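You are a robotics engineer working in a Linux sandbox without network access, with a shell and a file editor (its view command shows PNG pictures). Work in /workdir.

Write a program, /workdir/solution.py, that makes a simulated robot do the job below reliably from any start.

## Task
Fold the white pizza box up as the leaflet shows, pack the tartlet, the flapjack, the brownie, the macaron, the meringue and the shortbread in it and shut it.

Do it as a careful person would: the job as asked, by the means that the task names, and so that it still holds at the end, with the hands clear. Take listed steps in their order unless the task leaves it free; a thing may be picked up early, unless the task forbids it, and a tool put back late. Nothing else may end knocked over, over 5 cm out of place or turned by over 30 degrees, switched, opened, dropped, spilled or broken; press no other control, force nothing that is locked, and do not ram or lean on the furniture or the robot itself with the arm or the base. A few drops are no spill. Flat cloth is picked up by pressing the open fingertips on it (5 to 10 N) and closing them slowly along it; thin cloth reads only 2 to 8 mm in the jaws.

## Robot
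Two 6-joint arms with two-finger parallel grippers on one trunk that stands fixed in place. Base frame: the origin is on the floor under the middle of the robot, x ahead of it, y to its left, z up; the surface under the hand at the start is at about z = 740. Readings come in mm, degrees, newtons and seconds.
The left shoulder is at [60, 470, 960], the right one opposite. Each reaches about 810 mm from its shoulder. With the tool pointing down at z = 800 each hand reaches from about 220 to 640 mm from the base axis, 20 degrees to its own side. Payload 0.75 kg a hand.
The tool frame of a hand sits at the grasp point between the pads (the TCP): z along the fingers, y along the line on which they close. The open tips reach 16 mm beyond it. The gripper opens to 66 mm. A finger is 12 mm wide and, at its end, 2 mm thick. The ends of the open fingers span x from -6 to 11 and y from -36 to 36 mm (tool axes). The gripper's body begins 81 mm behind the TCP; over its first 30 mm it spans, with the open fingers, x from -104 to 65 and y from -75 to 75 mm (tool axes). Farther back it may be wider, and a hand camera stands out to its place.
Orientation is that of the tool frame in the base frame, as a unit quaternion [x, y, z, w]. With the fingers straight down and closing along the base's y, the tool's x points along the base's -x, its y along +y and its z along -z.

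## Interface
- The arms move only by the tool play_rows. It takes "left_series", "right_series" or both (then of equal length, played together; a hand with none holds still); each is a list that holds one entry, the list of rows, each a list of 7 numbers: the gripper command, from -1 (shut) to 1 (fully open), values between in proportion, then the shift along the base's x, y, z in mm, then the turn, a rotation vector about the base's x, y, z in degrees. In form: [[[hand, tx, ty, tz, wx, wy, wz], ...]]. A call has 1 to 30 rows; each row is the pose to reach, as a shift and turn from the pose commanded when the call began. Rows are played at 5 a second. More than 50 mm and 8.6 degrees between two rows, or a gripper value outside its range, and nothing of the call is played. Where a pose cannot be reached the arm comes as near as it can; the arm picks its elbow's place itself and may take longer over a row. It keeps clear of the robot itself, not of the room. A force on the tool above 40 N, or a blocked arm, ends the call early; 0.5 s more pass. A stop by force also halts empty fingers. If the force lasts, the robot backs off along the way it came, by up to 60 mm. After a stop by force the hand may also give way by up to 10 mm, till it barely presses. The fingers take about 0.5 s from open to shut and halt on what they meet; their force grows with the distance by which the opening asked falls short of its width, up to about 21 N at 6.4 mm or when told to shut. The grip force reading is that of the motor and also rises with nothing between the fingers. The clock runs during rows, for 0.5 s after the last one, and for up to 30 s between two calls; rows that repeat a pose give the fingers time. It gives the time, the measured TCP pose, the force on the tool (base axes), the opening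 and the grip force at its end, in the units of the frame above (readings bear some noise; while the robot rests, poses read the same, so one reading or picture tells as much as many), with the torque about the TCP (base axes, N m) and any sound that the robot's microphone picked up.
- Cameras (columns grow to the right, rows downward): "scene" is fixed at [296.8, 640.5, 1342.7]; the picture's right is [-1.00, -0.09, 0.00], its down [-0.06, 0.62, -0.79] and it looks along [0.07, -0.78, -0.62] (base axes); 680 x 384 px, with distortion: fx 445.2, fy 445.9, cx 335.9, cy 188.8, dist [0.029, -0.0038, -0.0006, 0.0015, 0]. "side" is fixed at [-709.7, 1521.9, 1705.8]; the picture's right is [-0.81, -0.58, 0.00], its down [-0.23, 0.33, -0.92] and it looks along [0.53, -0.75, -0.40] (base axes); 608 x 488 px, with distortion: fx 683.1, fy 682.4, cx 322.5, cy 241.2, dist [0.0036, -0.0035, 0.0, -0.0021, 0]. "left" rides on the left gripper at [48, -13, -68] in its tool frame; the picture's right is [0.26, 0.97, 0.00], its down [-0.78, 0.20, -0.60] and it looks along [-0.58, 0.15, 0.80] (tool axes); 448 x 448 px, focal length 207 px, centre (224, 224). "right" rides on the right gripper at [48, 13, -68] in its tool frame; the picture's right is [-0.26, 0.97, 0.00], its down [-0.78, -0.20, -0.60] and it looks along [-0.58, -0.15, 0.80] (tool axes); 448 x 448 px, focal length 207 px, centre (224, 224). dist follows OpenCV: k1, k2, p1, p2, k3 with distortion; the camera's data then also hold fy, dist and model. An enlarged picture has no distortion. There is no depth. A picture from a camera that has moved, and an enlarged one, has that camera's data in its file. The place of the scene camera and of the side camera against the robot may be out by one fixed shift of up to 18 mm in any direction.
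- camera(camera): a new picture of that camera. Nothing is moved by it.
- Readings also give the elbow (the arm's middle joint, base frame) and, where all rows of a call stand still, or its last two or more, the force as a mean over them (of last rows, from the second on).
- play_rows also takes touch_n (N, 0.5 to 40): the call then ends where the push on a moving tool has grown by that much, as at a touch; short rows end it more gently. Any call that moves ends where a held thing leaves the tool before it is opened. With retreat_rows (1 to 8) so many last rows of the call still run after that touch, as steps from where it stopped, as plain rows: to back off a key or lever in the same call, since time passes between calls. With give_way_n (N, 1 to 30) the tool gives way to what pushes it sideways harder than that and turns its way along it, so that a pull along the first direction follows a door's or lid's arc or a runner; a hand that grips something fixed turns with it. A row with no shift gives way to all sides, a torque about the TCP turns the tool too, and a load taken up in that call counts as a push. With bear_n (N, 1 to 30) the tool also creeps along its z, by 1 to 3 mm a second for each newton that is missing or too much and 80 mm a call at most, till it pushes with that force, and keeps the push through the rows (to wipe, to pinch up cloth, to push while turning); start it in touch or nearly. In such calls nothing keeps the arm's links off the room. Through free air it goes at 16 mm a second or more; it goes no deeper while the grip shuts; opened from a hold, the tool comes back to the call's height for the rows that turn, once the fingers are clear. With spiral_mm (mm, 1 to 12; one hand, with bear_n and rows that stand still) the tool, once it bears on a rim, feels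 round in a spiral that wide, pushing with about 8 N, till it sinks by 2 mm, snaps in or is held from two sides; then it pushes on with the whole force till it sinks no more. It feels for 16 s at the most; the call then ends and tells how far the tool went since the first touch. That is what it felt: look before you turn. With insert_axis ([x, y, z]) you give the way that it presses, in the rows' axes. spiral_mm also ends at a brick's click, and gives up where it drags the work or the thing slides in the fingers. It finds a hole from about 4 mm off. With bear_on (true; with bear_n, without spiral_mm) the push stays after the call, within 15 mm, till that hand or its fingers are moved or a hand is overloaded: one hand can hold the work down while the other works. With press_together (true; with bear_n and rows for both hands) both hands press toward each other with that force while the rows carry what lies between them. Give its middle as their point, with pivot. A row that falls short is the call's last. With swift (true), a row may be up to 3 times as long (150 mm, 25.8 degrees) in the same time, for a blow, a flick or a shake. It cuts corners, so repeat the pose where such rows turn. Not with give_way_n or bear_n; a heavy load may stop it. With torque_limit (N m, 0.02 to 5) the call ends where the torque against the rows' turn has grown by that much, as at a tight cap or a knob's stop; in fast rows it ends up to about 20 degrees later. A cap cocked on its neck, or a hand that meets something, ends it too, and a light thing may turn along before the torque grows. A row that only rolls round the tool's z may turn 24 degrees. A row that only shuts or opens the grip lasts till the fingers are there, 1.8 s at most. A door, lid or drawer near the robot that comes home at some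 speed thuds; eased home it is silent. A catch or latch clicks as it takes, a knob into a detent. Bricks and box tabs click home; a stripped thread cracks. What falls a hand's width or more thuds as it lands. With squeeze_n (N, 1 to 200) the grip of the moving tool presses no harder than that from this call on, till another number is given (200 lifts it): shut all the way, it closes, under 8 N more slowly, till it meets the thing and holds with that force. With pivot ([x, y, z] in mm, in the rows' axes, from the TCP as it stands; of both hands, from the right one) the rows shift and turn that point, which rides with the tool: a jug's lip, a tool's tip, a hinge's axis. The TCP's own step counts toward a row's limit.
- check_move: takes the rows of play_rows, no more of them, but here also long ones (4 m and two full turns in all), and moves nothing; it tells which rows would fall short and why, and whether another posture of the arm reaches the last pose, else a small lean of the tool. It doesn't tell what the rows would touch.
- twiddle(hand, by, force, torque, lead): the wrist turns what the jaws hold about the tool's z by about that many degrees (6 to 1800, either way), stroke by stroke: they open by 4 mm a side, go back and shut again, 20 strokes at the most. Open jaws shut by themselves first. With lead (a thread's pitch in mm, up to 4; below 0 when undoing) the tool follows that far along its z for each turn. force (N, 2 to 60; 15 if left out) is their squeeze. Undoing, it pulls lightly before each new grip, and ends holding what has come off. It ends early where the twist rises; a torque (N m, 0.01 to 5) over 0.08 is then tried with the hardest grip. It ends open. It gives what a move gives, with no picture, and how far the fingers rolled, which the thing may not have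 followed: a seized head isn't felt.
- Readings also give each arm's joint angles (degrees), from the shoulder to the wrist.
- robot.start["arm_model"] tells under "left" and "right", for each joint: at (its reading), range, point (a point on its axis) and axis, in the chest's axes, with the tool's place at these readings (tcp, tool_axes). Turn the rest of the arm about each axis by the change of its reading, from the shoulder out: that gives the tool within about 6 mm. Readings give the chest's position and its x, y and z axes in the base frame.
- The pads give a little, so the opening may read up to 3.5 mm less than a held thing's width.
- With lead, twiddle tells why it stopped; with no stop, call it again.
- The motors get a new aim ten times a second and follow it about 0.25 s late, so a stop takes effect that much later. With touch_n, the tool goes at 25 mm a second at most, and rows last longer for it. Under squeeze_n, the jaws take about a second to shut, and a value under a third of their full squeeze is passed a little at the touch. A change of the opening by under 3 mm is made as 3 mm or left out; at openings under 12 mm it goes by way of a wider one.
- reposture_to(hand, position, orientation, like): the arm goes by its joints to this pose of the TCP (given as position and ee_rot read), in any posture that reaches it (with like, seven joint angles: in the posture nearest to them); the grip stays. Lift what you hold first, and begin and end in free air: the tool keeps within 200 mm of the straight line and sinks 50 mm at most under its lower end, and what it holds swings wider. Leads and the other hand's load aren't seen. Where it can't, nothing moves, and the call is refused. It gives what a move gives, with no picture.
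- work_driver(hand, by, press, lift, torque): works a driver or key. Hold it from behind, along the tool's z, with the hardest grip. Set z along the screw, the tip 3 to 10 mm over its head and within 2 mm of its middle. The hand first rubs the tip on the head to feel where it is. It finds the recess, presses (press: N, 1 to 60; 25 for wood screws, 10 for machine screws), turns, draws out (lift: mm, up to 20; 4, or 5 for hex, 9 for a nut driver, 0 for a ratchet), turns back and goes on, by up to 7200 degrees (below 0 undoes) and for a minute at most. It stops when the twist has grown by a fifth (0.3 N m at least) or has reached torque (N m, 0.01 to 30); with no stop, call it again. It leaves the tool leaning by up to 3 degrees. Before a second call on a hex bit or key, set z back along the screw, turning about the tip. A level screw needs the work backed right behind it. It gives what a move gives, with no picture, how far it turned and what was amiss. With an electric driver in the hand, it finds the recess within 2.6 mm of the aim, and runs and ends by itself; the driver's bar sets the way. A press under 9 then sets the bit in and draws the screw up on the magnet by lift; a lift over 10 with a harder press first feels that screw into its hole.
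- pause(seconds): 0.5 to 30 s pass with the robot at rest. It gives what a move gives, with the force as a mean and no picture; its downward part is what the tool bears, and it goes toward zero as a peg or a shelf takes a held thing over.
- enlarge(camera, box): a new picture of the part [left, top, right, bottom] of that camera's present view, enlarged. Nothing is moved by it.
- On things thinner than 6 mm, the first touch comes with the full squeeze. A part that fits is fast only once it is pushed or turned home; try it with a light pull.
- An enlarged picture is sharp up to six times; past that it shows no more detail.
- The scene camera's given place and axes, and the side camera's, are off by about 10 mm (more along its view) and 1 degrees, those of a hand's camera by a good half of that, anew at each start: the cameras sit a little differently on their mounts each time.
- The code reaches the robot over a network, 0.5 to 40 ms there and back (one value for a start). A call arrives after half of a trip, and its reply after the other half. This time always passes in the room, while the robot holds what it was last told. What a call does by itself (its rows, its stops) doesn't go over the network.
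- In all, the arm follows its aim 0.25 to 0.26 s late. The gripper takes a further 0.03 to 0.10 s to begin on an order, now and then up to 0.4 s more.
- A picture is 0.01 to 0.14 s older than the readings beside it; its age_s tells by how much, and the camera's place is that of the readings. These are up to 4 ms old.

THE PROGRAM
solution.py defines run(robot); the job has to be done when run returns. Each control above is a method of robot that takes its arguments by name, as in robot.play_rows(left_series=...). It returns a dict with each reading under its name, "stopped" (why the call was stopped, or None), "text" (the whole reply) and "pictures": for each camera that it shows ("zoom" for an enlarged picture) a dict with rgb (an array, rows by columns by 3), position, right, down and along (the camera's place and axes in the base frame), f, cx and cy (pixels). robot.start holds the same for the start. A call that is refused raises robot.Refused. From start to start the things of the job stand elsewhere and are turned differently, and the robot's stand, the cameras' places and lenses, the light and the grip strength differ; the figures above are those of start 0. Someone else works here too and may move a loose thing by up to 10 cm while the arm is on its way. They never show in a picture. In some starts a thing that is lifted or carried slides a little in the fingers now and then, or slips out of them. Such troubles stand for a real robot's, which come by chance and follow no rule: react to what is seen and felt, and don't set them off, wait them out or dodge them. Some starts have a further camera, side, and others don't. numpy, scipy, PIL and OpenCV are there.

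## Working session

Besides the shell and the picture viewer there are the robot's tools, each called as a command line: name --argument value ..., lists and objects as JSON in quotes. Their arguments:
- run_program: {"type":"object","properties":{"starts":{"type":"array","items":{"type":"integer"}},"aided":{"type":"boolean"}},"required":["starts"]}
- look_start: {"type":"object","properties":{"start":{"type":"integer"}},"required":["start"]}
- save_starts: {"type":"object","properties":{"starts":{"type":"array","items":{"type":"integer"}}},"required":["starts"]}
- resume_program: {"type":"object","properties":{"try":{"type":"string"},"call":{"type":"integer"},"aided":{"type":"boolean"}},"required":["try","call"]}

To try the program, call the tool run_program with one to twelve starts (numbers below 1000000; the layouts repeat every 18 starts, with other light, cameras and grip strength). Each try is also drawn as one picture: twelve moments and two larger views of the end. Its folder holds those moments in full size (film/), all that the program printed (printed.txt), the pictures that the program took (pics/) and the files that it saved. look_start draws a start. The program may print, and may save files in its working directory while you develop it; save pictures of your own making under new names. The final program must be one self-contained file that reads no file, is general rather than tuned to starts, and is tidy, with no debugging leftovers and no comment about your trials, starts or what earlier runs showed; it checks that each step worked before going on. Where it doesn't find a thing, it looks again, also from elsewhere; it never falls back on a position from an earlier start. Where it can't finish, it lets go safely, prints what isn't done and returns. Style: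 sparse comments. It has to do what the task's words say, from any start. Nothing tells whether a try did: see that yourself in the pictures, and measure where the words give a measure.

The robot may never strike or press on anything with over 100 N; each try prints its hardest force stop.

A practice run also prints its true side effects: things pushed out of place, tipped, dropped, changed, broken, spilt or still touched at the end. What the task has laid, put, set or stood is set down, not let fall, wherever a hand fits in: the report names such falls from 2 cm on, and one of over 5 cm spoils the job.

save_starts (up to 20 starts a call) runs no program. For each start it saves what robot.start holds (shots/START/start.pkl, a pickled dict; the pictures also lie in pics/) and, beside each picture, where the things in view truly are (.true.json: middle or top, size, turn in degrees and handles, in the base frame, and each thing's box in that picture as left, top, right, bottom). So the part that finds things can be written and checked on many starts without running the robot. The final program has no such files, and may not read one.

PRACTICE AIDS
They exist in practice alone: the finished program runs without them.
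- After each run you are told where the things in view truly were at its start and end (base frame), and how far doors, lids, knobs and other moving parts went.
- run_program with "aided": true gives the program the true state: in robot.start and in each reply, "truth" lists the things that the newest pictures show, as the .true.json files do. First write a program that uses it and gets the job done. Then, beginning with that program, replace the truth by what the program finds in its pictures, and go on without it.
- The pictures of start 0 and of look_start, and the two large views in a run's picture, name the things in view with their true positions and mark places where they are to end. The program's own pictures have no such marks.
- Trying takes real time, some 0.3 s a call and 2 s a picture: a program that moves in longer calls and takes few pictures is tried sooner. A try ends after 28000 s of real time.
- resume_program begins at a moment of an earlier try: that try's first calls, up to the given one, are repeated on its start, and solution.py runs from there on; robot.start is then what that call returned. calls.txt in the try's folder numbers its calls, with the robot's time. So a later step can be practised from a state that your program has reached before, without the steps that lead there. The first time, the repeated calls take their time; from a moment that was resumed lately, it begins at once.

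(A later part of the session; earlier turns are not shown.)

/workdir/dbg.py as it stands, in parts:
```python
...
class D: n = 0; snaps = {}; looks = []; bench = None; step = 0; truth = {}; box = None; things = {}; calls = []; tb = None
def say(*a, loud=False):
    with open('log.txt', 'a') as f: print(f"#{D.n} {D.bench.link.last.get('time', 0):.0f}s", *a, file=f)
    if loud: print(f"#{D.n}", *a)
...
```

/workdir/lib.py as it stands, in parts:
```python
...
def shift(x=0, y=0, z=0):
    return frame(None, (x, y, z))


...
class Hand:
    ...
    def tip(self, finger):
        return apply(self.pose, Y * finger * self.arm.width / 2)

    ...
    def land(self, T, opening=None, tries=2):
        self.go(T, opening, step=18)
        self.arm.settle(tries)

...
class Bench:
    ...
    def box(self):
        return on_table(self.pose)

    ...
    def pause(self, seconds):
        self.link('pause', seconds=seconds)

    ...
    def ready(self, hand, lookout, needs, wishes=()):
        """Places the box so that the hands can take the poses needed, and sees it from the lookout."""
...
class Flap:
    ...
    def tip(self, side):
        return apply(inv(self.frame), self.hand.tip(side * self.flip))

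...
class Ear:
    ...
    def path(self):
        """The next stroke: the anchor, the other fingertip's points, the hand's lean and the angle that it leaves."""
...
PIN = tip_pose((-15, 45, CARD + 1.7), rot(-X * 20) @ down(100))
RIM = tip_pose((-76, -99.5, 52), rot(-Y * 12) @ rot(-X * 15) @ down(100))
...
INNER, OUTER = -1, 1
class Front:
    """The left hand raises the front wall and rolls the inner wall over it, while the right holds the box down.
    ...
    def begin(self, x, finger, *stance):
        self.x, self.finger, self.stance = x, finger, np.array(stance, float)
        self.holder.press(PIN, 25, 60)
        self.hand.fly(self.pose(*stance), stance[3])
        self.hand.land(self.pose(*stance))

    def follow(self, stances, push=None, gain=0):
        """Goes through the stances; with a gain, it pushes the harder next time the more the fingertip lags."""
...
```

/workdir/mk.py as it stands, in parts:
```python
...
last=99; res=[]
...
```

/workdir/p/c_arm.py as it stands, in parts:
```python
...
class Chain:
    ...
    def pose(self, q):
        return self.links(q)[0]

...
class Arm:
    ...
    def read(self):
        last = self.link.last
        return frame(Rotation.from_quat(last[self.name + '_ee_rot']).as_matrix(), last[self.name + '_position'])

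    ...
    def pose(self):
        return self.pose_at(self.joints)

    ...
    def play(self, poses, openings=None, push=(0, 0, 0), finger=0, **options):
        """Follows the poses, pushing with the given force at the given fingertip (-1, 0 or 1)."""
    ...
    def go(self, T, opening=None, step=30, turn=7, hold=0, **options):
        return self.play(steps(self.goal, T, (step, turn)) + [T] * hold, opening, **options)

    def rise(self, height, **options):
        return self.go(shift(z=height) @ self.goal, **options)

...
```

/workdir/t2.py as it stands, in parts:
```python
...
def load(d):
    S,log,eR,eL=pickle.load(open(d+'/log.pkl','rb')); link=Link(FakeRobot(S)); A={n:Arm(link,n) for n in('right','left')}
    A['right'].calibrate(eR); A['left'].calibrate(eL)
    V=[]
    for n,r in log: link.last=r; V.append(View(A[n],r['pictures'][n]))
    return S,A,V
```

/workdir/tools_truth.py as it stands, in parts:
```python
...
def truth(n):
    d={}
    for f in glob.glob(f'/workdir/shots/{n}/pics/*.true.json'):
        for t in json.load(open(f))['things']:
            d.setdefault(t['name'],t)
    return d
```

```bash
cd /workdir && cat p/h_fold.py dbg.py mk.py xl.sh
```

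```text
# ---------------------------------------------------------------- side walls, wings and the lid's flap

# place along the crease, which way round the hand is, its lean and its greatest tilt
GRIPS = {'near wall': (0, 1, 0, 48), 'far wall': (-20, -1, 0, 48), 'near wing': (0, 1, 0, 48),
         'far wing': (0, -1, -15, 48), 'flap': (0, -1, 0, 38)}
# the angle to be reached and the least that will do, the first overbend and the greatest
BENDS = {'wall': (89, 84, 162, 168), 'wing': (96, 92, 168, 180), 'flap': (77.5, 74.5, 128, 150)}
SET = .585    # the part of a bend that the card keeps
ROLL = 38     # the tilt of the hand that a crease needs


def on_flap(angle, radius):
    """The point of a flap's outer face, across its crease and up."""
    return radius * ray(angle) + CARD / 2 * (ray(angle - 90) + (0, 1))


class Flap:
    """Folds a panel up with one hand: one fingertip holds the card down behind the crease, the other works the panel.
    A stance is that fingertip's x (outward from the crease), the hand's tilt and opening, and its push down and inward."""

    def __init__(self, bench, name):
        self.bench, self.hand, self.name = bench, bench.right, name
        along, self.flip, self.lean, self.roll = GRIPS[name]
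        _, point, way, outline = PANELS[name]
        self.frame = frame(rot(Z * way), (*point, 0)) @ shift(y=along)
        self.length = ((np.array(outline) - point) @ ray(way)).max()
        self.level = self.skew = self.extra = 0
        self.felt_at = None
        self.anchor = -12 if self.length > 44 else -15
        self.lookout = self.pose(-85 - 13 * self.flip, 0, 65, 150)
        self.needs = [(self.hand, T) for T in (self.pose(self.anchor, -4, 65), self.pose(self.anchor, ROLL, 45),
                                               self.pose(-40, ROLL, 25), self.lookout)]

    def pose(self, x, tilt, opening, z=CARD):
        lean = self.lean * np.clip((tilt - 13) / 15, 0, 1)
        z += self.level + 2.2 * max(0, sin(tilt)) + 5.1 * abs(sin(lean)) * cos(tilt)
        R = rot(-Y * (tilt + self.skew)) @ rot(X * lean) @ down(-90 * self.flip)
        return self.frame @ tip_pose((x, 0, z), R, -self.flip * opening / 2)

    def on_outer_tip(self, x, opening):
        return self.pose(x, -np.degrees(CARD / opening) - 2, opening, CARD + .035 * opening)

    def tip(self, side):
        return apply(inv(self.frame), self.hand.tip(side * self.flip))

    def play(self, stances, shut=False, **options):
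        path = []
        for stance in np.array(stances, float):
            n = int(max(1, *np.ceil(abs(stance - self.stance)[:3] / (8, 6, 8))))
            path += list(np.linspace(self.stance, stance, n + 1)[1:])
            self.stance = stance
        self.hand.play([self.pose(*s[:3]) for s in path], [0 if shut else s[2] for s in path],
                       [self.frame[:3, :3] @ (-s[4], 0, -s[3]) for s in path], finger=-self.flip, **options)

    def press(self, stances, force, inward=0, **options):
        self.play([(*s, force + self.extra, inward) for s in stances], **options)
        self.extra = np.clip(self.extra + .6 * (force - self.hand.arm.force[2]), -6, 14)

    def feel(self):
        """Finds the table's height and slope for this hand by touching it with each fingertip."""
        opening = min(65.5, self.length - self.anchor + 6)
        flat = -np.degrees(CARD / opening)
        self.level, self.skew, self.extra = 0, 0, 3
        self.hand.land(self.pose(self.anchor, flat - 2, opening, 8), opening)
        self.hand.go(self.on_outer_tip(self.anchor, opening), push=-10 * Z, finger=self.flip)
        self.outer_z, self.stance = self.tip(1)[2], np.array([self.anchor, flat - 2, opening, 0, 0])
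        self.play([(self.anchor, flat + 2, opening, 12, 0)])
        self.inner_z = self.tip(-1)[2]
        self.level, self.felt_at = self.inner_z - CARD, self.bench.pose
        self.skew = np.degrees((self.outer_z - self.level) / opening)

    def bite(self):
        """Takes the panel by its cut edge and rolls the hand up."""
        hand, flat, x = self.hand, self.bench.angles[self.name] < 6, self.anchor
        if self.felt_at is None or np.linalg.norm(self.felt_at - self.bench.pose) > 45:
            self.feel()
            hand.arm.rise(6, squeeze_n=200)
        span = self.length - x
        wide, tilt = min(65.5, span + 6), -np.degrees(CARD / span)
        start = self.on_outer_tip(x + span + 5 - wide, wide)
        hand.go(shift(z=6) @ start, wide, step=18, hold=1)
        hand.arm.settle(1, 1.5)
        hand.play([start] * 2 + [self.on_outer_tip(x - d, span) for d in (1, 3, 4)], [wide] * 2 + [span] * 3,
                  np.array([(0, 0, -7)] * 2 + [(-3, 0, -7)] * 3) @ self.frame[:3, :3].T, finger=self.flip)
        x, force, inward = self.tip(-1)[0], 21 if flat else 17, 7 if flat else 5
        self.stance = np.array([x, tilt - 2, span, 8, 2])
        tilt += -.15 if flat else 1.5
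        for _ in range(3):
            self.press([(x, tilt, span)], force - 3, 2)
            outer, inner = self.tip(1)[2] - self.outer_z, self.tip(-1)[2] - self.inner_z
            if not flat or inner < .3 and outer < .25 and abs(hand.arm.force[2] - force + 3) < 5:
                break
            tilt -= np.degrees((outer - inner) / span) + .1 * np.sign(outer - inner) * (max(outer, inner) > .25)
        self.press([(x, tilt, span)] * 4, force - 3, inward / 2, shut=True, squeeze_n=12)
        rolls = ([-2, -1], [0, 1.5, 3], [5, 7, 9], [11, 13, 15], [17, 19, 21], [23, 25])
        roll = self.roll
        while roll > ROLL and self.bench.margin([(hand, self.pose(x, roll, 20))], self.bench.box) < 0:
            roll -= 2
        for tilts in rolls if flat else np.linspace(2, roll, 12).reshape(4, 3):
            width, x, tilt = hand.arm.width, self.tip(-1)[0], self.stance[1]
            if width < (span - 10 if flat else .8):
                break
            self.stance[[0, 2]] = x, width
            self.press([(x - (.6 if flat else 1) * (k + 1) / len(tilts), a,
                         max(width - 14 * (cos(tilt + 4) - cos(a + 4)), min(width, 2.6))) for k, a in enumerate(tilts)],
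                       *((force, inward) if width > 8 else (8, 0)), shut=True)
        else:
            self.bench.pause(2)
        self.let_go()

    def let_go(self):
        x, tilt, width = self.tip(-1)[0], self.stance[1], self.hand.arm.width
        rest, self.stance = self.anchor if width > 20 else -3, np.array([x, tilt, width, 10, 0])
        self.play([(x, tilt, width + 4, 6, 0), (x, tilt, width + 6, 5, 0), (x, .8 * tilt, max(width + 6, 52), 5, 0),
                   ((x + rest) / 2, tilt / 3, 64, 6, 0), (rest, 0, 64, 6, 0), (rest, 0, 64, 6, -2)], squeeze_n=200)
        self.hand.arm.rise(8)

    def overbend(self, top):
        """Bends the standing panel on toward the top angle and holds it there; gives the angle that it aimed at."""
        hand, rest = self.hand, self.bench.angles[self.name]
        x, stances = max(self.length * cos(rest) - 53, -self.length - 12), []
        for angle in np.linspace(rest, top, 12):
            reaches = [on_flap(angle, radius) - (x, 4) for radius in np.arange(self.length - 8, 12, -1)]
            reach = next((d for d in reaches if heading(d) < ROLL and np.linalg.norm(d) > 14), None)
            if reach is not None:
                stances.append((x, heading(reach), min(65, np.linalg.norm(reach))))
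                reached = angle
        hand.go(self.pose(x, 15, 65, self.length), 65)
        hand.land(self.pose(x, 15, 65, 8), tries=1)
        self.stance, self.extra = np.array([x, 15, 65, 0, 0]), 2
        self.press([(x, 15, 65)] * 2, 23)
        for k in range(0, len(stances), 4):
            self.press(stances[k:k + 4], 23)
        self.bench.pause(4)
        x = self.tip(-1)[0]
        self.press([(x, *s[1:]) for s in stances[:1:-1]] + [(x, 20, 65)], 12)
        hand.go(self.pose(x, 20, 65, 10), hold=1)
        hand.go(self.pose(x, 15, 65, self.length + 25), step=18)
        return reached

    def fold(self, wishes=()):
        bench, name, overbends = self.bench, self.name, 0
        target, least, top, greatest = BENDS[name.split()[-1]]
        for _ in range(20):
            if bench.angles[name] > least - 3 * (overbends > 2) and bench.doubts[name] < 3:
                return bench.settle({} if 'wall' in name else {name: min(bench.angles[name], target)})
            bench.ready(self.hand, self.lookout, self.needs, wishes)
            angle, reached = bench.angles[name], 0
            try:
                if angle < 45:
                    self.bite()
                    bench.expect(name, *((8, 8) if angle < 6 else (angle / 2 + 35, 20)))
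                elif angle < least:
                    reached, overbends = self.overbend(top), overbends + 1
                    bench.expect(name, max(angle, SET * reached - 4), 7)
                    for ear in NAMES:
                        if PANELS[ear][0] == name:
                            bench.expect(ear, min(bench.angles[ear], -5), 8)
            except Blocked:
                self.hand.back_off(66)
                bench.expect(name, max(angle, 45), 20)
            bench.pose_doubt = (10, 3)
            self.hand.go(self.lookout, 65)
            bench.sight(self.hand)
            if reached == top:
                top = min(top + np.clip((target - bench.angles[name]) / SET, 0, 7), greatest)
        raise Failed(f'the {name} would not stay folded')


# ---------------------------------------------------------------- the ears

class Ear:
    """Folds an ear in: one fingertip holds the card down while the other sweeps round the ear's crease.
    Points are taken from that crease, x outward across the box and y outward along it."""

    def __init__(self, bench, name):
        self.bench, self.hand, self.name = bench, bench.right, name
        self.signs = np.sign(PANELS[name][1])
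        self.flip = 1
        if self.hand.roll(self.pose(np.array([-33, -27]), np.array([-22, 36]))) > 90:
            self.flip = -1

    def pose(self, anchor, tip, z=0, lean=0):
        span = np.linalg.norm(tip - anchor)
        tilt = min(7, np.degrees(5 / span)) if lean else np.interp(span, (9, 30), (3, 7))
        R = (rot(Z * heading((tip - anchor) * self.signs)) @ rot(-Y * tilt) @ rot(-X * lean * self.signs.prod())
             @ down(-90 * self.flip))
        return tip_pose((*(anchor + (101.5, 103.2)) * self.signs, CARD + z + 5 * sin(lean)), R, -self.flip * span / 2)

    def path(self):
        """The next stroke: the anchor, the other fingertip's points, the hand's lean and the angle that it leaves."""
        rest = self.bench.angles[self.name]
        if rest < 58:
            anchor, first, last, leaves = (np.array([-36, 5]), np.interp(rest, (-40, -8), (8, 25)), 84, 38) if rest < 20 else \
                (np.array([-33, -27]), np.interp(rest, (20, 40), (60, 72)), 130, 70)
            ways = ray(np.linspace(first, last, 13)).T
            spans = np.clip(np.hypot(ways @ anchor, 10) - ways @ anchor, 11, 65)
            return anchor, anchor + spans[:, None] * ways, 0, leaves
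        points = [12 * ray(rest + 90) + 9 * ray(rest)]
        anchor = np.array([-28, max(-56, points[0][1] - np.sqrt(65 ** 2 - (points[0][0] + 28) ** 2))])
        for angle in np.linspace(rest, 152, 14):
            point = np.interp(angle, (rest, 120), (14, 28)) * ray(angle + 90)
            points.append(point + ray(angle) * (CARD / 2 + 8 * abs(sin(angle - heading(point - anchor)))))
        return anchor, np.array(points), 10, max(84, rest + 3)

    @property
    def needs(self):
        anchor, points, lean, _ = self.path()
        return [(self.hand, self.pose(anchor, point, z, lean)) for point, z in
                ((points[0], 0), (points[4], 0), (points[8], 0), (points[-1], 0), (points[0], 70))]

    def stroke(self):
        anchor, points, lean, leaves = self.path()
        hand, poses = self.hand, [self.pose(anchor, point, 0, lean) for point in points]
        spans = np.linalg.norm(points - anchor, axis=1)
        hand.fly(poses[0], spans[0])
        hand.land(shift(z=8) @ poses[0], tries=1)
        hand.play(poses[:1] * 2 + poses + poses[-1:], np.r_[spans[0], spans[0], spans, spans[-1]], -20 * Z, finger=-self.flip)
        self.bench.pause(4)
        back = [*range(len(poses) - 2, 2, -1), 0 if lean else 2]
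        hand.play([poses[k] for k in back], spans[back], -10 * Z, finger=-self.flip)
        hand.arm.rise(8)
        return leaves

    def fold(self, wishes):
        bench = self.bench
        lookout = self.pose(np.array([-33, -27]), np.array([-22, 36]), 120)
        for _ in range(8):
            if bench.angles[self.name] > 81 and bench.doubts[self.name] < 4:
                return bench.settle({self.name: min(bench.angles[self.name], 88)})
            bench.ready(self.hand, lookout, self.needs, wishes)
            try:
                bench.expect(self.name, self.stroke(), 14)
            except Blocked:
                self.hand.back_off(60)
                bench.expect(self.name, 50, 25)
            self.hand.visit(lookout, 65)
            bench.sight(self.hand)
        raise Failed(f'the {self.name} would not stay folded')


# ================================================================ development only
import pickle, time, traceback
np.set_printoptions(suppress=True, linewidth=200, precision=1)
TN = {'right side': 'near wall', 'left side': 'far wall', 'right front ear': 'near front ear', 'left front ear': 'far front ear',
      'right back ear': 'near back ear', 'left back ear': 'far back ear', 'front wall': 'front', 'wall top': 'rim', 'inner wall': 'inner',
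      'back wall': 'back', 'lid': 'lid', 'right lid wing': 'near wing', 'left lid wing': 'far wing', 'lid flap': 'flap'}
def short(n): return ''.join(w[0] for w in n.split()) + n.split()[-1][1] if ' ' in n else n
class D: n = 0; snaps = {}; looks = []; bench = None; step = 0; truth = {}; box = None; things = {}; calls = []; tb = None
def say(*a, loud=False):
    with open('log.txt', 'a') as f: print(f"#{D.n} {D.bench.link.last.get('time', 0):.0f}s", *a, file=f)
    if loud: print(f"#{D.n}", *a)
def safe(f):
    try: return f()
    except Exception as e: return 'DBG ' + repr(e)
def state():
    b = D.bench
    arms = {h.arm.name: {k: v for k, v in h.arm.__dict__.items() if k != 'link'} for h in (b.right, b.left)}
    for a in arms.values(): a['chain'] = a['chain'].__dict__
    rest = {k: v for k, v in b.__dict__.items() if k not in ('link', 'right', 'left', 'room')}
    return pickle.dumps((D.step, D.n, arms, rest, b.room and b.room.__dict__, {k: v for k, v in b.link.last.items() if k not in ('pictures', 'truth', 'arm_model')}))
def restore(robot, blob):
    D.step, D.n, arms, rest, room, last = pickle.loads(blob)
    b = Bench.__new__(Bench); b.link = Link(robot); b.link.last = last; b.__dict__.update(rest)
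    b.room = None
    if room: b.room = Room.__new__(Room); b.room.__dict__.update(room)
    for n, st in arms.items():
        h = Hand.__new__(Hand); h.bench = b; h.arm = Arm.__new__(Arm); h.arm.__dict__.update(st); h.arm.link = b.link; b.link.arms.append(h.arm)
        h.arm.chain = Chain.__new__(Chain); h.arm.chain.__dict__.update(st['chain']); setattr(b, n, h)
    return b
_call = Link.__call__
def call(self, control, **kw):
    D.n += 1; r = _call(self, control, **kw)
    for t in r.get('truth') or []:
        D.things[t['name']] = t
        if 'now' in t: D.truth[TN[t['name'][16:]]] = t['now']
    if 'right_position' in r: D.calls.append((D.n, control, {k: v for k, v in r.items() if k not in ('pictures', 'truth', 'text')}))
    if r.get('stopped'): say('STOP', r['stopped'][11:70])
    if 'heard' in r['text']: say([l for l in r['text'].split('\n') if 'heard' in l])
    if control == 'pause': D.snaps[D.n] = state()
    return r
Link.__call__ = call
_lose = Arm.lose
def lose(self, why):
    if not self.link.last['stopped']: say('LOST', self.name, why, self.goal[:3, 3], self.pose[:3, 3], self.joints, self.planned)
    _lose(self, why)
Arm.lose = lose
_look = Arm.look
def look(self):
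    v = _look(self); D.looks.append((D.n, self.name, v.joints, v.width, dict(D.truth), {k: t for k, t in D.things.items() if 'now' not in t})); return v
Arm.look = look
_glance = Bench.glance
_S = Sighting.__init__
def S(self, *a, **k): _S(self, *a, **k); D.sightings.append(self)
D.sightings = []
def glance(self, hand, *a, **k):
    p0, d0 = self.pose, dict(self.doubts); D.sightings = []; Sighting.__init__ = S; ok = _glance(self, hand, *a, **k); Sighting.__init__ = _S
    def tell():
        s = max(D.sightings, key=lambda s: (s.angles is self.angles, s.score())); n = len(D.sightings)
        show = [n for n in self.doubts if d0[n] > 2 or abs(s.angles[n] - D.truth.get(n, s.angles[n])) > 3]
        return ' '.join(map(str, ['see' if ok else 'BLIND', hand.arm.name[0], *s.pose.round().astype(int), 'd%.0f' % np.linalg.norm(s.pose - p0), '%.2f/%d' % (s.agreement(), s.seen.sum()) + '*' * int(n > 1),
            *['%s %.0f(%.0f)' % (short(n), s.angles[n], D.truth.get(n, np.nan)) + '?' * int(s.doubt[n] > 2.5) for n in show]]))
    say(safe(tell)); D.sightings = []; return ok
Bench.glance = glance
_move = Bench.move_box
def move_box(self, grip, target):
    say('MOVE', self.pose.round(), '->', target, 'grip', grip[:3, 3]); _move(self, grip, target)
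Bench.move_box = move_box
def trace(cls, name, after=lambda self, r, *a: ''):
    f = getattr(cls, name)
    def g(self, *a, **k):
        r = f(self, *a, **k); say(' ', name, getattr(self, 'name', ''), safe(lambda: after(self, r, *a))); return r
    setattr(cls, name, g)
_B = Blocked.__init__
def B(self, *a): _B(self, *a); a[0].startswith(('left arm', 'right arm')) or say('BLOCKED', *a)
Blocked.__init__ = B
trace(Flap, 'feel', lambda s, r: 'level %.1f skew %.1f' % (s.level, s.skew))
trace(Flap, 'overbend', lambda s, r, top: 'top %.0f %.0f' % (top, r))
_letgo = Flap.let_go
def let_go(self): say('  bite', self.name, 'tilt %.0f w %.1f x %.1f extra %.0f' % (self.stance[1], self.hand.arm.width, self.tip(-1)[0], self.extra)); _letgo(self)
Flap.let_go = let_go
trace(Bench, 'calibrate', lambda s, r: (s.pose.round(), {k: round(float(v), 2) for k, v in s.room.__dict__.items() if 'tray' not in k and k != 'misread'}))
def tr(*names): return ' '.join('%s=%.0f' % (short(n), D.truth.get(n, np.nan)) for n in names)
def peek(): D.bench.link('camera', camera='scene') if D.bench.link.robot.start.get('truth') is not None or D.truth else 0
def food(name):
    t = [t for k, t in D.things.items() if name in k]
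    return np.r_[t[0]['centre'], t[0]['yaw']] if t else np.full(4, np.nan)
def at(hand): return (hand.pose[:3, 3], 'w%.1f' % hand.arm.width, hand.arm.force)
trace(Front, 'meet_edge', lambda s, r, f: '%d %.1f lev %.1f' % (f, r, s.level)); trace(Front, 'lift'); trace(Front, 'roll_over', lambda s, r: (s.tip, s.push)); trace(Front, 'latch', lambda s, r: s.bench.link.clicks); trace(Front, 'straddle')
trace(Lid, 'lift_by_flap'); trace(Lid, 'push_upright'); trace(Lid, 'lower'); trace(Lid, 'tuck', lambda s, r: s.helper.pose[:3, 3]); trace(Lid, 'press_home')
trace(Packer, 'take', lambda s, r: '%s %s w%.1f pick %s true %s' % (r, s.hand.arm.name[0], s.hand.arm.width, s.pick, food(s.name)))
trace(Packer, 'set_down', lambda s, r: 'put %s' % s.put); trace(Packer, 'recover'); trace(Packer, 'locate', lambda s, r: s.bench.pastries[s.name])
trace(Bench, 'check_packed', lambda s, r: {k[:2]: (v.round().astype(int).tolist(), (food(k) - np.r_[s.pastries[k][:2], TABLE, 0]).round().tolist()) for k, v in s.packed.items()})
trace(Bench, 'find_pastries', lambda s, r, n: {k[:2]: (food(k)[:2] - v[:2]).round().tolist() for k, v in s.pastries.items()})
def run(robot):
    if RESUME and robot.start['time'] > 0:
        key = lambda r: np.r_[r['right_position'], r['left_position']]
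        blob = min(RESUME, key=lambda b: abs(key(pickle.loads(b)[-1]) - key(robot.start)).sum() + abs(pickle.loads(b)[-1]['time'] - robot.start['time']))
        D.bench = restore(robot, blob)
    else:
        D.bench = Bench(robot)
    try:
        if 'main' in globals(): main(D.bench)
        else:
            for D.step in range(D.step, min(LAST, len(STEPS))):
                say('==', STEPS[D.step][0], time.strftime('%H:%M', time.gmtime())); D.bench.pause(.5); attempt(D.bench, STEPS[D.step][1])
            D.step += 1; D.bench.pause(.5)
            if LAST > 7: D.bench.left.park(); D.bench.right.park()
            say('end', {short(k): v for k, v in D.truth.items() if abs(v) > 1}, loud=True)
    except Exception:
        say('EXC', traceback.format_exc()[-1500:]); print(D.n, STEPS[min(D.step, 7)][0], traceback.format_exc()[-220:])
    finally:
        pickle.dump((D.snaps, D.looks, D.calls), open('log.pkl', 'wb'))
"""python3 mk.py [last=N] [RUN_startS:CALL ...] [extra.py]  -> solution.py with the development wrapper"""
import sys,glob,pickle
src=''.join(open(f).read() for f in sorted(glob.glob('/workdir/p/[a-y]_*.py')))+open('/workdir/dbg.py').read()
last=99; res=[]
for a in sys.argv[1:]:
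    if a.startswith('last='): last=int(a[5:])
    elif a.endswith('.py'): src+=open(a).read()
    else:
        d,c=a.split(':'); sn=pickle.load(open(f'/workdir/runs/{d}/log.pkl','rb'))[0]
        if c[0]=='s': c=min(k for k in sn if pickle.loads(sn[k])[0]>=int(c[1:]))
        c=max(k for k in sn if k<=int(c)); res.append(sn[c]); print(d,'call',c,'step',pickle.loads(sn[c])[0])
src+=f'LAST={last}\nRESUME={res!r}\n'
compile(src,'solution.py','exec'); open('/workdir/solution.py','w').write(src)
grep -E " X |STOP|heard|EXC|BLOCK|Error" runs/$1/log.txt | cut -d' ' -f3- | sed 's/^X //' | cut -c1-90
```

```bash
cd /workdir && for r in 093 094 095 096; do echo == $r; sh xl.sh ${r}_start90 | grep -v STOP | head -40; done
```

```text
== 093
up i-14,78 o-14,78 w0.0 F-4,0 g21 75/15/3 c0
(0, 80) i3,83 o3,83 w0.0 F-6,1 g22 86/16/3 c0
(12, 82) i11,83 o-5,74 w17.9 F-5,2 g0 90/17/4 c0
(25, 80) i23,81 o-13,64 w39.5 F-7,2 g0 92/27/9 c0
(36, 68) i36,72 o-11,57 w48.7 F-7,2 g0 92/44/12 c0
(40, 54) i41,61 o-6,49 w48.4 F-7,7 g0 92/57/17 c0
(38, 43) i42,52 o-3,42 w45.9 F-4,8 g2 92/54/36 c0
(35, 35) i38,45 o-1,40 w39.2 F-2,14 g2 91/44/61 c0
(29, 28) i23,15 o-10,14 w32.8 F-1,4 g2 88/60/95 c0
(23, 25) i22,16 o-3,17 w25.5 F-3,0 g2 88/57/98 c0
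(16, 24) i15,17 o-3,17 w17.4 F2,-2 g3 89/57/109 c0
full i6,17 o-2,17 w8.1 F4,-4 g25 91/59/121 c0
== 094
rolled i13,31 o-1,31 w14.0 F3,6 g8 90/57/107 c0
full i7,31 o-1,31 w8.1 F-2,-5 g18 90/59/120 c0
== 095
root i22,37 o-9,30 w31.1 F1,12 g3 83/65/67 c0
out i37,34 o-9,26 w46.2 F-3,3 g0 84/73/49 c0
rolled i15,27 o-2,27 w16.2 F5,-1 g18 89/93/68 c0
full i14,29 o-2,29 w16.0 F-2,-5 g17 89/92/68 c0
tilt6 i13,29 o-2,28 w15.1 F4,-6 g28 89/92/69 c0
tilt12 i11,31 o-2,28 w12.9 F2,-3 g28 89/80/87 c0
tilt18 i11,32 o-2,28 w13.2 F-0,-2 g28 89/75/96 c0
tilt6 i9,31 o-2,30 w11.2 F-12,1 g28 89/75/96 c0
tilt0 i11,32 o-1,32 w11.2 F-11,-2 g28 90/72/99 c0
low i26,22 o-1,22 w27.4 F-5,4 g3 89/72/76 c0
lowfull i12,22 o-1,22 w12.3 F1,-5 g22 89/73/100 c0
== 096
root i23,40 o-8,33 w31.1 F1,12 g3 82/78/43 c0
out i36,37 o-10,29 w46.2 F-4,4 g0 88/79/37 c0
rolled i22,21 o-3,23 w24.9 F-5,7 g3 90/97/53 c0
full i18,21 o-2,23 w19.9 F-1,4 g27 90/96/61 c0
tilt2 i16,23 o-2,23 w17.6 F-0,4 g21 89/95/64 c0
tilt9 i15,26 o-2,23 w17.1 F-4,3 g19 89/95/64 c0
tilt-6 i16,23 o-2,24 w18.2 F-11,3 g22 90/90/70 c0
tilt9 i14,27 o-2,24 w15.7 F-6,6 g28 89/90/72 c0
tilt-6 i15,24 o-1,25 w16.8 F-11,5 g28 90/85/77 c0
tilt9 i9,27 o-2,25 w11.2 F-7,6 g28 89/71/103 c0
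lean i8,27 o-1,27 w9.2 F-11,9 g24 90/69/109 c0
soft i8,26 o-1,26 w9.8 F-6,7 g6 90/69/109 c0
over i11,26 o1,26 w9.8 F-4,6 g6 90/70/108 c0
press 8 9 i11,26 o1,26 w9.8 F-3,5 g6 90/70/108 c0
press 14 15 i11,26 o1,26 w9.8 F-3,6 g6 90/70/108 c0
press 20 22 i11,26 o1,26 w9.8 F-3,7 g6 90/70/108 c0
press 25 27 i11,26 o1,25 w9.8 F-2,5 g6 90/70/108 c0
press 30 34 i11,26 o1,25 w9.8 F-2,5 g6 90/70/108 c0
```

```bash
cd /workdir && cat > x_head.py <<'EOF'
def tell(f, tag):
    D.truth.pop('rim', None); D.truth.pop('inner', None)
    D.bench.link('camera', camera='left')
    if 'rim' not in D.truth or 'inner' not in D.truth: D.bench.link('camera', camera='scene')
    F = f.hand.arm.force @ D.bench.box[:3, :3]; o = f.hand.tip(OUTER)[1:] + (106.6, 0)
    say('X', tag, 'i%.0f,%.0f o%.0f,%.0f w%.1f F%.0f,%.0f g%.0f' % (*f.tip, *o, f.hand.arm.width, *F[1:], D.bench.link.last['left_finger_force']),
        '/'.join('%.0f' % D.truth.get(n, np.nan) for n in ('front', 'rim', 'inner', 'near wall', 'far wall')), 'c%d' % D.bench.link.clicks)
def high_rim(bench):
    f = Front(bench); hand = f.hand
    bench.ready(hand, f.lookout, f.needs)
    f.begin(52, INNER, -104, 32, 30, 0)
    f.follow([(-75, 38), (-55, 52), (-35, 64), (-15, 76)], (3, 0))
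    for stance in ((0, 80), (12, 82, 30, 18), (25, 80, 25, 40), (36, 68, 18, 49)): f.follow([stance], gain=.6)
    f.follow([(30, 58, 18, 40), (22, 50, 14, 30), (22, 46, 14, 30)], (3, -22)); tell(f, 'root')
    f.follow([(30, 44, 12, 38), (38, 40, 11, 46)], (2, -8)); tell(f, 'out')
    return f
def rim_press(f, pinch):
    bench, hand, holder = f.bench, f.hand, f.holder
    holder.arm.rise(8)
    holder.go(shift(z=80) @ PIN, 0)
    rim = shift(y=np.clip(hand.pose[1, 3] + 103.7, -5, 5)) @ RIM
    holder.go(shift(z=30) @ rim)
    holder.land(shift(z=9) @ rim); tell(f, 'over')
    for force in (12, 20, 26, 31):
        holder.go(rim, push=-force * Z, hold=1); tell(f, 'press %d %.0f' % (force, holder.arm.force[2]))
        if bench.link.clicks > 1: break
EOF
cat > x_c.py <<'EOF'
def main(bench):
    f = high_rim(bench); hand = f.hand
    f.push = np.array([0, -2])
    for y, z, tilt, w in [(32, 37, 9, 37), (26, 37, 7, 29), (20, 38, 5, 21), (15, 39, 3, 14), (11, 40, 2, 8), (9, 40, 0, 3)]:
        f.follow([(y, z, tilt, w)] * 2, gain=.5); tell(f, 'y%d' % y)
    hand.play([f.pose(9, 40, 0, 8.6)] * 5, 0, squeeze_n=200); tell(f, 'full')
    for tilt in (6, 12, 18, 6):
        if hand.arm.width < 8.8: break
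        hand.play([f.pose(9, 40, tilt, 8.6)] * 3, 0); tell(f, 'tilt%d' % tilt)
    hand.play([f.pose(20, 40, 0, 22)] * 3, 22); tell(f, 'open')
    hand.go(f.pose(20, 24, 0, 22), 22, step=6, hold=1); tell(f, 'low')
    hand.play([f.pose(9, 23, 0, 8.6)] * 5, 0, squeeze_n=200); tell(f, 'lowfull')
    pinch = f.pinch
    hand.go(pinch, turn=4, hold=1); tell(f, 'lean')
    rim_press(f, pinch)
    bench.pause(.5)
EOF
python3 mk.py 092_start90:520 x_head.py x_c.py
```

```text
092_start90 call 519 step 3
```

resume_program --try "092_start90" --call 519 --aided true

```text
start 90: the program ran to its end; ended at 787 s after 67 calls; force stops 0; side effects: tb box inner is still touched; tb box left side is still touched; picture: runs/097_start90/film.png
truly, at the start (base frame, mm): white pizza box middle [452.0, -228.0, 741.0], turned -175.0 degrees; tartlet middle [434.0, 248.0, 753.0], turned -114.0 degrees; white pizza box inside top [452.0, -230.0, 743.0], turned -175.0 degrees; flapjack middle [395.0, 176.0, 753.0], turned -30.0 degrees; brownie middle [510.0, 208.0, 754.0], turned -123.0 degrees; macaron middle [471.0, 135.0, 754.0], turned -111.0 degrees; meringue middle [586.0, 167.0, 754.0], turned -25.0 degrees; shortbread middle [547.0, 95.0, 752.0], turned -32.0 degrees; white pizza box right front ear middle [315.0, -108.0, 741.0], turned to -0.0 degrees (shut 90.0, open 0.0); white pizza box front wall middle [440.0, -98.0, 741.0], turned to -0.0 degrees (shut 90.0, open 0.0); white pizza box wall top middle [437.0, -70.0, 741.0], turned to 0.0 degrees (shut 90.0, open 0.0); white pizza box inner wall middle [435.0, -44.0, 741.0], turned to 0.0 degrees (shut 90.0, open 0.0); white pizza box right side middle [327.0, -240.0, 741.0], turned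 to 0.0 degrees (shut 90.0, open 0.0); white pizza box left front ear middle [564.0, -84.0, 741.0], turned to -0.0 degrees (shut 90.0, open 0.0); small baking tray middle [490.0, 171.0, 744.0], turned -118.0 degrees; white pizza box right back ear middle [339.0, -369.0, 741.0], turned to 0.0 degrees (shut 90.0, open 0.0)
truly, at the end (base frame, mm): white pizza box middle [369.0, -143.0, 742.0], turned 173.0 degrees; tartlet middle [434.0, 248.0, 753.0], turned -114.0 degrees; white pizza box inside top [369.0, -145.0, 743.0], turned 173.0 degrees; flapjack middle [395.0, 176.0, 753.0], turned -30.0 degrees; brownie middle [510.0, 208.0, 754.0], turned -123.0 degrees; macaron middle [471.0, 135.0, 754.0], turned -111.0 degrees; meringue middle [586.0, 167.0, 754.0], turned -25.0 degrees; shortbread middle [547.0, 95.0, 752.0], turned -32.0 degrees; white pizza box right front ear middle [310.0, -31.0, 766.0], turned to 89.5 degrees (shut 90.0, open 0.0); white pizza box left front ear middle [454.0, -50.0, 766.0], turned to 89.5 degrees (shut 90.0, open 0.0); white pizza box left side middle [470.0, -156.0, 766.0], turned to 89.4 degrees (shut 90.0, open 0.0); white pizza box inner wall middle [380.0, -58.0, 771.0], turned to 48.6 degrees (shut 90.0, open 0.0); white pizza box wall top middle [382.0, -39.0, 789.0], turned to 93.5 degrees (shut 90.0, open 0.0); white pizza box front wall middle [383.0, -37.0, 766.0], turned to 88.0 degrees (shut 90.0, open 0.0); white pizza box right side middle [268.0, -130.0, 766.0], turned to 89.5 degrees (shut 90.0, open 0.0); white pizza box left back ear middle [430.0, -258.0, 766.0], turned to 83.1 degrees (shut 90.0, open 0.0)
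truly, parts that move: white pizza box right front ear turns from 90 (shut) to 0 (open) degrees: -0 at the start, -0 to 107.9 on the way, 89.5 at the end; white pizza box front wall turns from 90 (shut) to 0 (open) degrees: -0 at the start, -0 to 92.4 on the way, 88 at the end; white pizza box wall top turns from 90 (shut) to 0 (open) degrees: 0 at the start, 0 to 98.3 on the way, 93.5 at the end; white pizza box inner wall turns from 90 (shut) to 0 (open) degrees: 0 at the start, 0 to 58.9 on the way, 48.6 at the end; white pizza box right side turns from 90 (shut) to 0 (open) degrees: 0 at the start, 0 to 90 on the way, 89.5 at the end; white pizza box left front ear turns from 90 (shut) to 0 (open) degrees: -0 at the start, -0 to 89.5 on the way, 89.5 at the end; white pizza box right back ear turns from 90 (shut) to 0 (open) degrees: 0 at the start, 0 to 84.4 on the way, 84.3 at the end; white pizza box left side turns from 90 (shut) to 0 (open) degrees: 82.5 at the start, 81.2 to 90.1 on the way, 89.4 at the end
```

```bash
cd /workdir && sh xl.sh 097_start90
```

```text
root i23,41 o-8,34 w31.4 F2,14 g3 81/78/43/84/90 c0
out i36,37 o-10,28 w46.5 F-4,4 g0 86/78/39/84/88 c0
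y32 i33,37 o-4,32 w38.1 F-5,2 g2 86/77/41/84/88 c0
y26 i26,35 o-3,32 w29.7 F-4,1 g5 87/83/44/84/88 c0
STOP row 2 (left hand): the held thing left the tool; the comman
y20 i21,37 o-1,35 w22.7 F-3,0 g8 91/89/40/84/89 c0
y15 i14,43 o-2,42 w15.4 F-6,-1 g8 90/92/36/84/90 c0
y11 i11,43 o-2,42 w12.3 F-7,1 g17 91/97/44/84/90 c0
y9 i10,42 o-1,42 w11.5 F-12,0 g28 91/98/50/84/90 c0
full i10,42 o-2,42 w11.2 F4,-5 g28 90/98/50/84/90 c0
tilt6 i9,44 o-2,42 w10.9 F4,-3 g28 90/98/47/84/90 c0
tilt12 i8,45 o-2,43 w10.6 F1,0 g28 90/98/41/84/90 c0
tilt18 i6,47 o-1,45 w7.8 F-4,6 g28 90/96/27/84/90 c0
open i25,53 o4,52 w21.6 F-5,2 g0 87/65/26/84/87 c0
low i29,50 o8,49 w21.8 F-6,19 g2 91/86/25/84/89 c0
lowfull i17,25 o17,25 w0.0 F11,7 g22 89/98/59/90/90 c0
lean i17,33 o17,33 w0.0 F7,2 g22 88/96/50/90/90 c0
over i15,33 o15,33 w0.0 F4,2 g22 88/92/44/90/90 c0
press 12 0 i15,33 o15,33 w0.0 F3,0 g22 88/92/44/90/90 c0
press 20 2 i15,33 o15,33 w0.0 F3,0 g22 88/93/44/89/89 c0
press 26 3 i12,33 o12,33 w0.0 F2,0 g22 88/94/48/90/90 c0
press 31 10 i12,33 o12,33 w0.0 F1,0 g21 88/94/49/90/89 c0
```

```bash
cd /workdir && cat fr.py; ls runs | tail -60 | tr '\n' ' '
```

```text
import sys,re
for d in sys.argv[1:]:
    print('==',d); on=False
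    for l in open(f'/workdir/runs/{d}/log.txt'):
        if '== ' in l: on='latch the front' in l
        elif on and l[0]=='#':
            w=l.split()
            if w[2] in('see','BLIND'): print(*w[:9],*re.findall(r'(?:front|rim|inner) \S+',l))
            else: print(re.sub(' +',' ',l.strip()).replace('array','')[:72])
084_start16 084_start2 084_start4 084_start5 084_start7 085_start10 085_start13 085_start14 085_start2 085_start4 085_start8 086_start0 086_start13 086_start4 087_start0 087_start1 087_start13 087_start17 087_start4 087_start8 088_start0 088_start1 088_start13 088_start17 088_start4 088_start8 089_start0 090_start0 090_start10 090_start13 090_start16 090_start7 090_start8 091_start13 091_start72 091_start74 091_start75 091_start76 091_start79 091_start80 091_start82 091_start86 091_start88 092_start100 092_start101 092_start102 092_start105 092_start107 092_start90 092_start91 092_start92 092_start95 092_start96 092_start97 092_start99 093_start90 094_start90 095_start90 096_start90 097_start90 
```

```bash
cd /workdir && cat > wa.py <<'EOF'
import sys,pickle,glob,re,os
import numpy as np
for d in sorted(sum([glob.glob(f'/workdir/runs/{a}*') for a in sys.argv[1:]],[])):
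    if not os.path.exists(d+'/log.pkl'): continue
    sn,looks,calls=pickle.load(open(d+'/log.pkl','rb'))
    L=open(d+'/log.txt').read().split('\n')
    a=[int(l.split()[0][1:]) for l in L if '== ' in l and 'latch the front' in l]
    if not a: continue
    ro=[int(l.split()[0][1:]) for l in L if re.match(r'#\d+ \d+s +(lift)\b',l)]
    cl=[int(l.split()[0][1:]) for l in L if 'heard' in l and 'click' in l]
    out=[]
    ls=[l for l in looks if l[0]>=a[0]-8]
    for l in ls[:6]:
        t=l[4]; out.append('%d:%s'%(l[0],'/'.join('%.0f'%t.get(n,np.nan) for n in('near wall','far wall','front','rim','inner'))))
    print(d[14:],'clicks',cl[:2],*out[1:])
EOF
python3 wa.py 087 088 090 091 092
```

```text
Traceback (most recent call last):
  File "/workdir/wa.py", line 6, in <module>
    L=open(d+'/log.txt').read().split('\n')
      ~~~~^^^^^^^^^^^^^^
FileNotFoundError: [Errno 2] No such file or directory: '/workdir/runs/087_start0/log.txt'
```

```bash
cd /workdir && sed -i "s#if not os.path.exists(d+'/log.pkl'): continue#if not os.path.exists(d+'/log.pkl') or not os.path.exists(d+'/log.txt'): continue#" wa.py && python3 wa.py 088 090 091 092
```

```text
088_start0 clicks [581] 401:90/84/0/0/0 440:89/84/-0/2/0 467:77/75/36/3/1 500:89/86/52/35/61 503:89/86/52/35/61
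088_start1 clicks [] 370:85/86/0/0/0 399:85/86/0/-0/-0 432:76/75/34/1/1 443:76/75/34/1/1 471:80/80/53/21/28
088_start13 clicks [] 363:84/85/0/0/0 390:76/74/34/12/6 403:76/74/34/12/6 416:76/74/34/12/6 429:76/74/34/12/6
088_start17 clicks [] 424:84/82/0/0/-0 429:84/82/0/0/-0 440:87/82/0/0/-0 473:77/74/36/1/1 514:86/84/51/48/58
088_start4 clicks [] 407:85/73/0/0/0 434:76/70/36/9/19 445:76/70/35/9/19 486:87/78/51/34/70 489:87/78/51/34/70
088_start8 clicks [] 391:86/84/0/0/0 431:86/84/0/-0/-0 471:86/84/0/-0/0 510:76/75/34/1/1 539:82/82/52/24/28
091_start13 clicks [548] 424:81/84/0/0/-0 462:81/82/32/9/1 474:81/84/28/9/1 516:86/84/52/36/70 555:89/89/90/78/101
091_start72 clicks [796] 468:80/76/0/0/-0 496:80/76/34/8/1 509:84/76/33/8/1 545:84/83/52/46/58 578:84/83/52/46/59
091_start74 clicks [680] 404:80/86/0/0/-0 442:80/84/32/1/1 454:85/84/32/1/1 488:85/86/52/40/62 501:85/86/52/40/62
091_start75 clicks [] 436:88/77/0/0/0 474:87/77/34/14/1 509:84/84/56/43/2 542:88/84/56/37/56 574:88/84/56/47/59
091_start76 clicks [] 456:81/77/0/0/-0 494:81/77/34/9/1 506:81/87/32/9/1 538:86/86/51/23/60 551:86/87/51/23/60
091_start80 clicks [479] 418:89/77/0/0/-0 444:85/77/33/21/1 486:89/89/90/78/100 523:89/89/89/84/96 562:89/89/90/82/98
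091_start82 clicks [975] 605:89/78/0/0/-0 643:88/78/34/8/1 655:83/86/32/8/1 691:83/86/51/48/54 694:83/86/51/48/54
091_start86 clicks [604] 403:84/85/0/0/0 431:84/82/34/13/1 443:84/85/32/13/1 478:89/85/50/55/37 511:89/85/50/55/42
091_start88 clicks [] 475:83/85/0/0/0 513:83/83/34/8/1 525:83/85/32/8/1 560:87/85/51/54/37 590:90/90/90/73/106
092_start101 clicks [] 428:85/86/0/-0/-0 466:84/83/34/11/1 478:84/86/32/11/1 514:85/86/50/54/37 552:85/86/51/54/39
092_start102 clicks [] 447:90/88/0/0/-0 458:89/88/0/0/-0 496:86/84/35/13/1 508:86/88/33/12/1 544:90/87/50/56/36
092_start105 clicks [] 478:90/85/0/0/0 489:89/85/0/0/0 526:88/82/35/11/1 538:88/85/32/11/1 574:90/84/50/56/36
092_start90 clicks [] 481:85/86/0/0/-0 493:85/86/0/0/-0 520:84/82/35/12/1 557:85/86/51/56/35 570:85/86/50/56/35
092_start91 clicks [] 436:89/85/0/-0/0 447:88/85/0/-0/0 475:85/82/34/14/1 487:85/85/32/14/1 526:88/85/50/55/37
092_start92 clicks [] 515:85/88/0/0/0 527:85/88/0/0/0 555:84/85/37/10/4 567:84/88/36/10/4 606:85/88/52/56/34
092_start95 clicks [659] 482:85/85/0/0/-0 510:82/82/35/19/1 523:85/82/32/19/1 558:85/85/51/22/72 591:85/85/52/25/73
092_start96 clicks [] 479:89/88/0/0/-0 491:89/88/0/0/-0 519:86/85/35/14/3 531:87/88/33/14/3 570:89/87/50/56/36
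092_start99 clicks [] 451:86/86/0/-0/-0 463:86/86/0/-0/-0 491:82/83/33/5/1 503:82/86/30/4/1 539:86/86/50/54/38
```

```bash
cd /workdir && python3 fr.py 091_start72 091_start75 091_start80 092_start95 | grep -v -E "meet_edge|MOVE" | cut -c1-110 | head -90
```

```text
== 091_start72
#468 653s see l 406 -192 182 d0 0.87/171
#490 685s lift
#496 691s see l 407 -193 182 d2 0.87/149* front 35(34) rim 5(8) inner 2(1)?
#509 711s see l 372 -118 162 d3 0.87/147 rim 3(8) inner -0(1)
#531 739s roll_over (([12.4, 7.7]), ([-2.9, -1.9]))
#545 755s see l 371 -112 163 d6 0.82/163* front 60(52) inner 53(58)?
#564 778s roll_over (([18. , 11.6]), ([-9.4, -2.9]))
#578 794s see l 374 -117 162 d5 0.68/170* front 52(52) rim 38(46) inner 67(59)?
#597 818s roll_over (([11.5, 9. ]), ([-2.6, -2.2]))
#611 834s see l 372 -119 163 d2 0.69/159* front 54(52) rim 38(46) inner 69(63)?
#624 854s STOP stopped in row 2 (left hand): the held thing left the too
#637 867s see l 373 -126 163 d8 0.71/155* front 52(52) rim 38(46) inner 70(63)?
#653 888s STOP stopped in row 2 (left hand): the held thing left the too
#666 901s see l 373 -134 163 d8 0.78/140* front 52(52) rim 38(46) inner 70(63)?
#682 922s STOP stopped in row 2 (left hand): the held thing left the too
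#695 936s see l 372 -143 163 d9 0.74/149* front 52(52) rim 38(46) inner 70(63)?
#710 957s STOP stopped in row 2 (left hand): the held thing left the too
#723 970s see l 369 -150 164 d7 0.73/147* front 52(52) rim 38(46) inner 70(63)?
#741 994s STOP stopped in row 1 (left hand): the held thing left the too
#754 1007s see l 369 -158 164 d8 0.72/160* front 52(52) rim 42(46)? inner 66(63)?
#767 1027s see l 371 -124 161 d4 0.70/177* rim 41(46) inner 68(63)?
#786 1051s roll_over (([9.1, 7.3]), ([-1.5, -0.4]))
#796 1063s ['heard: click, click']
#800 1068s latch True
#804 1073s see l 369 -126 161 d3 0.74/129* front 73(90) rim 37(80)? inner 69(99)?
#804 1073s EXC Traceback (most recent call last):
== 091_start75
#436 635s see l 368 -128 168 d3 0.90/169
#468 683s lift
#474 689s see l 367 -131 169 d3 0.92/133* front 34(34) rim 5(14) inner 10(1)?
#495 715s roll_over (([32. , 53.5]), ([-12., -12.]))
#509 731s see l 368 -136 168 d5 0.76/136* front 56(56)? rim 39(43)? inner 69(2)?
#528 755s roll_over (([27., 14.]), ([-12., -12.]))
#542 771s see l 365 -133 169 d4 0.87/155* front 63(56) inner 50(56)?
#560 794s roll_over (([16.9, 11.7]), ([-7.2, -4.4]))
#574 810s see l 368 -139 169 d6 0.79/135* front 54(56) rim 38(47) inner 70(59)?
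#590 832s STOP stopped in row 2 (left hand): the held thing left the too
#603 845s see l 365 -144 169 d6 0.78/134* front 56(56)? rim 40(47)? inner 66(59)?
#622 869s roll_over (([12.2, 9.4]), ([-3., -2.]))
#636 886s see l 365 -148 169 d3 0.79/137* front 54(56) rim 38(47) inner 71(60)?
#650 906s STOP stopped in row 2 (left hand): the held thing left the too
#663 920s see l 364 -154 169 d6 0.78/134* front 54(56) rim 38(47) inner 71(60)?
#679 941s STOP stopped in row 2 (left hand): the held thing left the too
#692 954s see l 363 -161 170 d7 0.79/133* front 54(56) rim 38(47) inner 71(60)?
#705 973s see l 367 -140 164 d12 0.78/140* front 55(56) rim 42(47)? inner 66(60)?
#720 993s STOP stopped in row 2 (left hand): the held thing left the too
#733 1006s see l 367 -144 164 d4 0.78/134* front 55(56) rim 38(47) inner 70(60)?
#749 1028s STOP stopped in row 2 (left hand): the held thing left the to
#762 1042s see l 365 -145 164 d3 0.78/132* front 59(56)? rim 42(47)? inner 61(60)?
#762 1042s EXC Traceback (most recent call last):
== 091_start80
#418 601s see l 369 -119 162 d2 0.89/168
#438 632s lift
#444 638s see l 369 -121 162 d2 0.92/128* front 34(33) rim 5(21) inner 15(1)?
#466 667s roll_over (([12.3, 7.4]), ([-4.9, -1.2]))
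#479 682s ['heard: click, click']
#482 686s latch False
#486 691s see l 369 -124 162 d4 0.74/127* front 72(90) rim 38(78)? inner 70(100)?
#505 715s roll_over (([ 9.1, 10.4]), ([ 1.5, -1.4]))
#519 733s latch False
#523 737s see l 364 -125 162 d5 0.74/124* front 71(89)? rim 37(84)? inner 71(96)?
#542 762s roll_over (([8.5, 8.2]), ([1.8, 1.6]))
#558 782s latch False
#562 786s see l 361 -124 162 d4 0.73/126* front 72(90) rim 35(82)? inner 71(98)?
#581 811s roll_over (([9.3, 9.4]), ([1. , 0.5]))
#597 830s latch False
#601 835s see l 356 -125 162 d4 0.75/124* front 72(90) rim 35(81)? inner 72(98)?
#620 860s roll_over (([ 8.3, 10. ]), ([0.9, 1.3]))
#636 879s latch False
#640 884s see l 347 -126 162 d9 0.69/103* front 72(90)? rim 37(78)? inner 67(100)?
#659 909s roll_over (([10.7, 10.5]), ([ 0.5, -0.3]))
#675 928s latch False
#679 932s see l 343 -131 161 d7 0.75/125* front 71(90) rim 38(79) inner 67(100)?
#692 952s see l 370 -121 161 d1 0.72/132* front 72(90) rim 38(79) inner 68(100)?
#711 976s roll_over (([7.4, 9.5]), ([ 5. , -0.7]))
#727 995s latch False
#731 1000s see l 364 -123 161 d6 0.71/124* front 71(90) rim 37(81)? inner 69(98)?
#750 1025s roll_over (([8.1, 8.5]), ([1.5, 1.2]))
#765 1043s latch False
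#769 1048s see l 356 -126 161 d9 0.74/122* front 71(90) rim 38(79)? inner 68(100)?
#788 1072s roll_over (([8.6, 9.9]), ([1.6, 0. ]))
#804 1092s latch False
#808 1096s see l 350 -128 161 d7 0.73/122* front 71(90) rim 35(76)? inner 72(103)?
#808 1096s EXC Traceback (most recent call last):
== 092_start95
#482 684s see l 367 -134 176 d2 0.92/163
#504 715s lift
#510 721s see l 367 -134 176 d1 0.93/165* front 35(35) rim 10(19)? inner 10(1)?
#523 742s see l 343 -51 150 d3 0.90/168 rim 7(19) inner 11(1)
```

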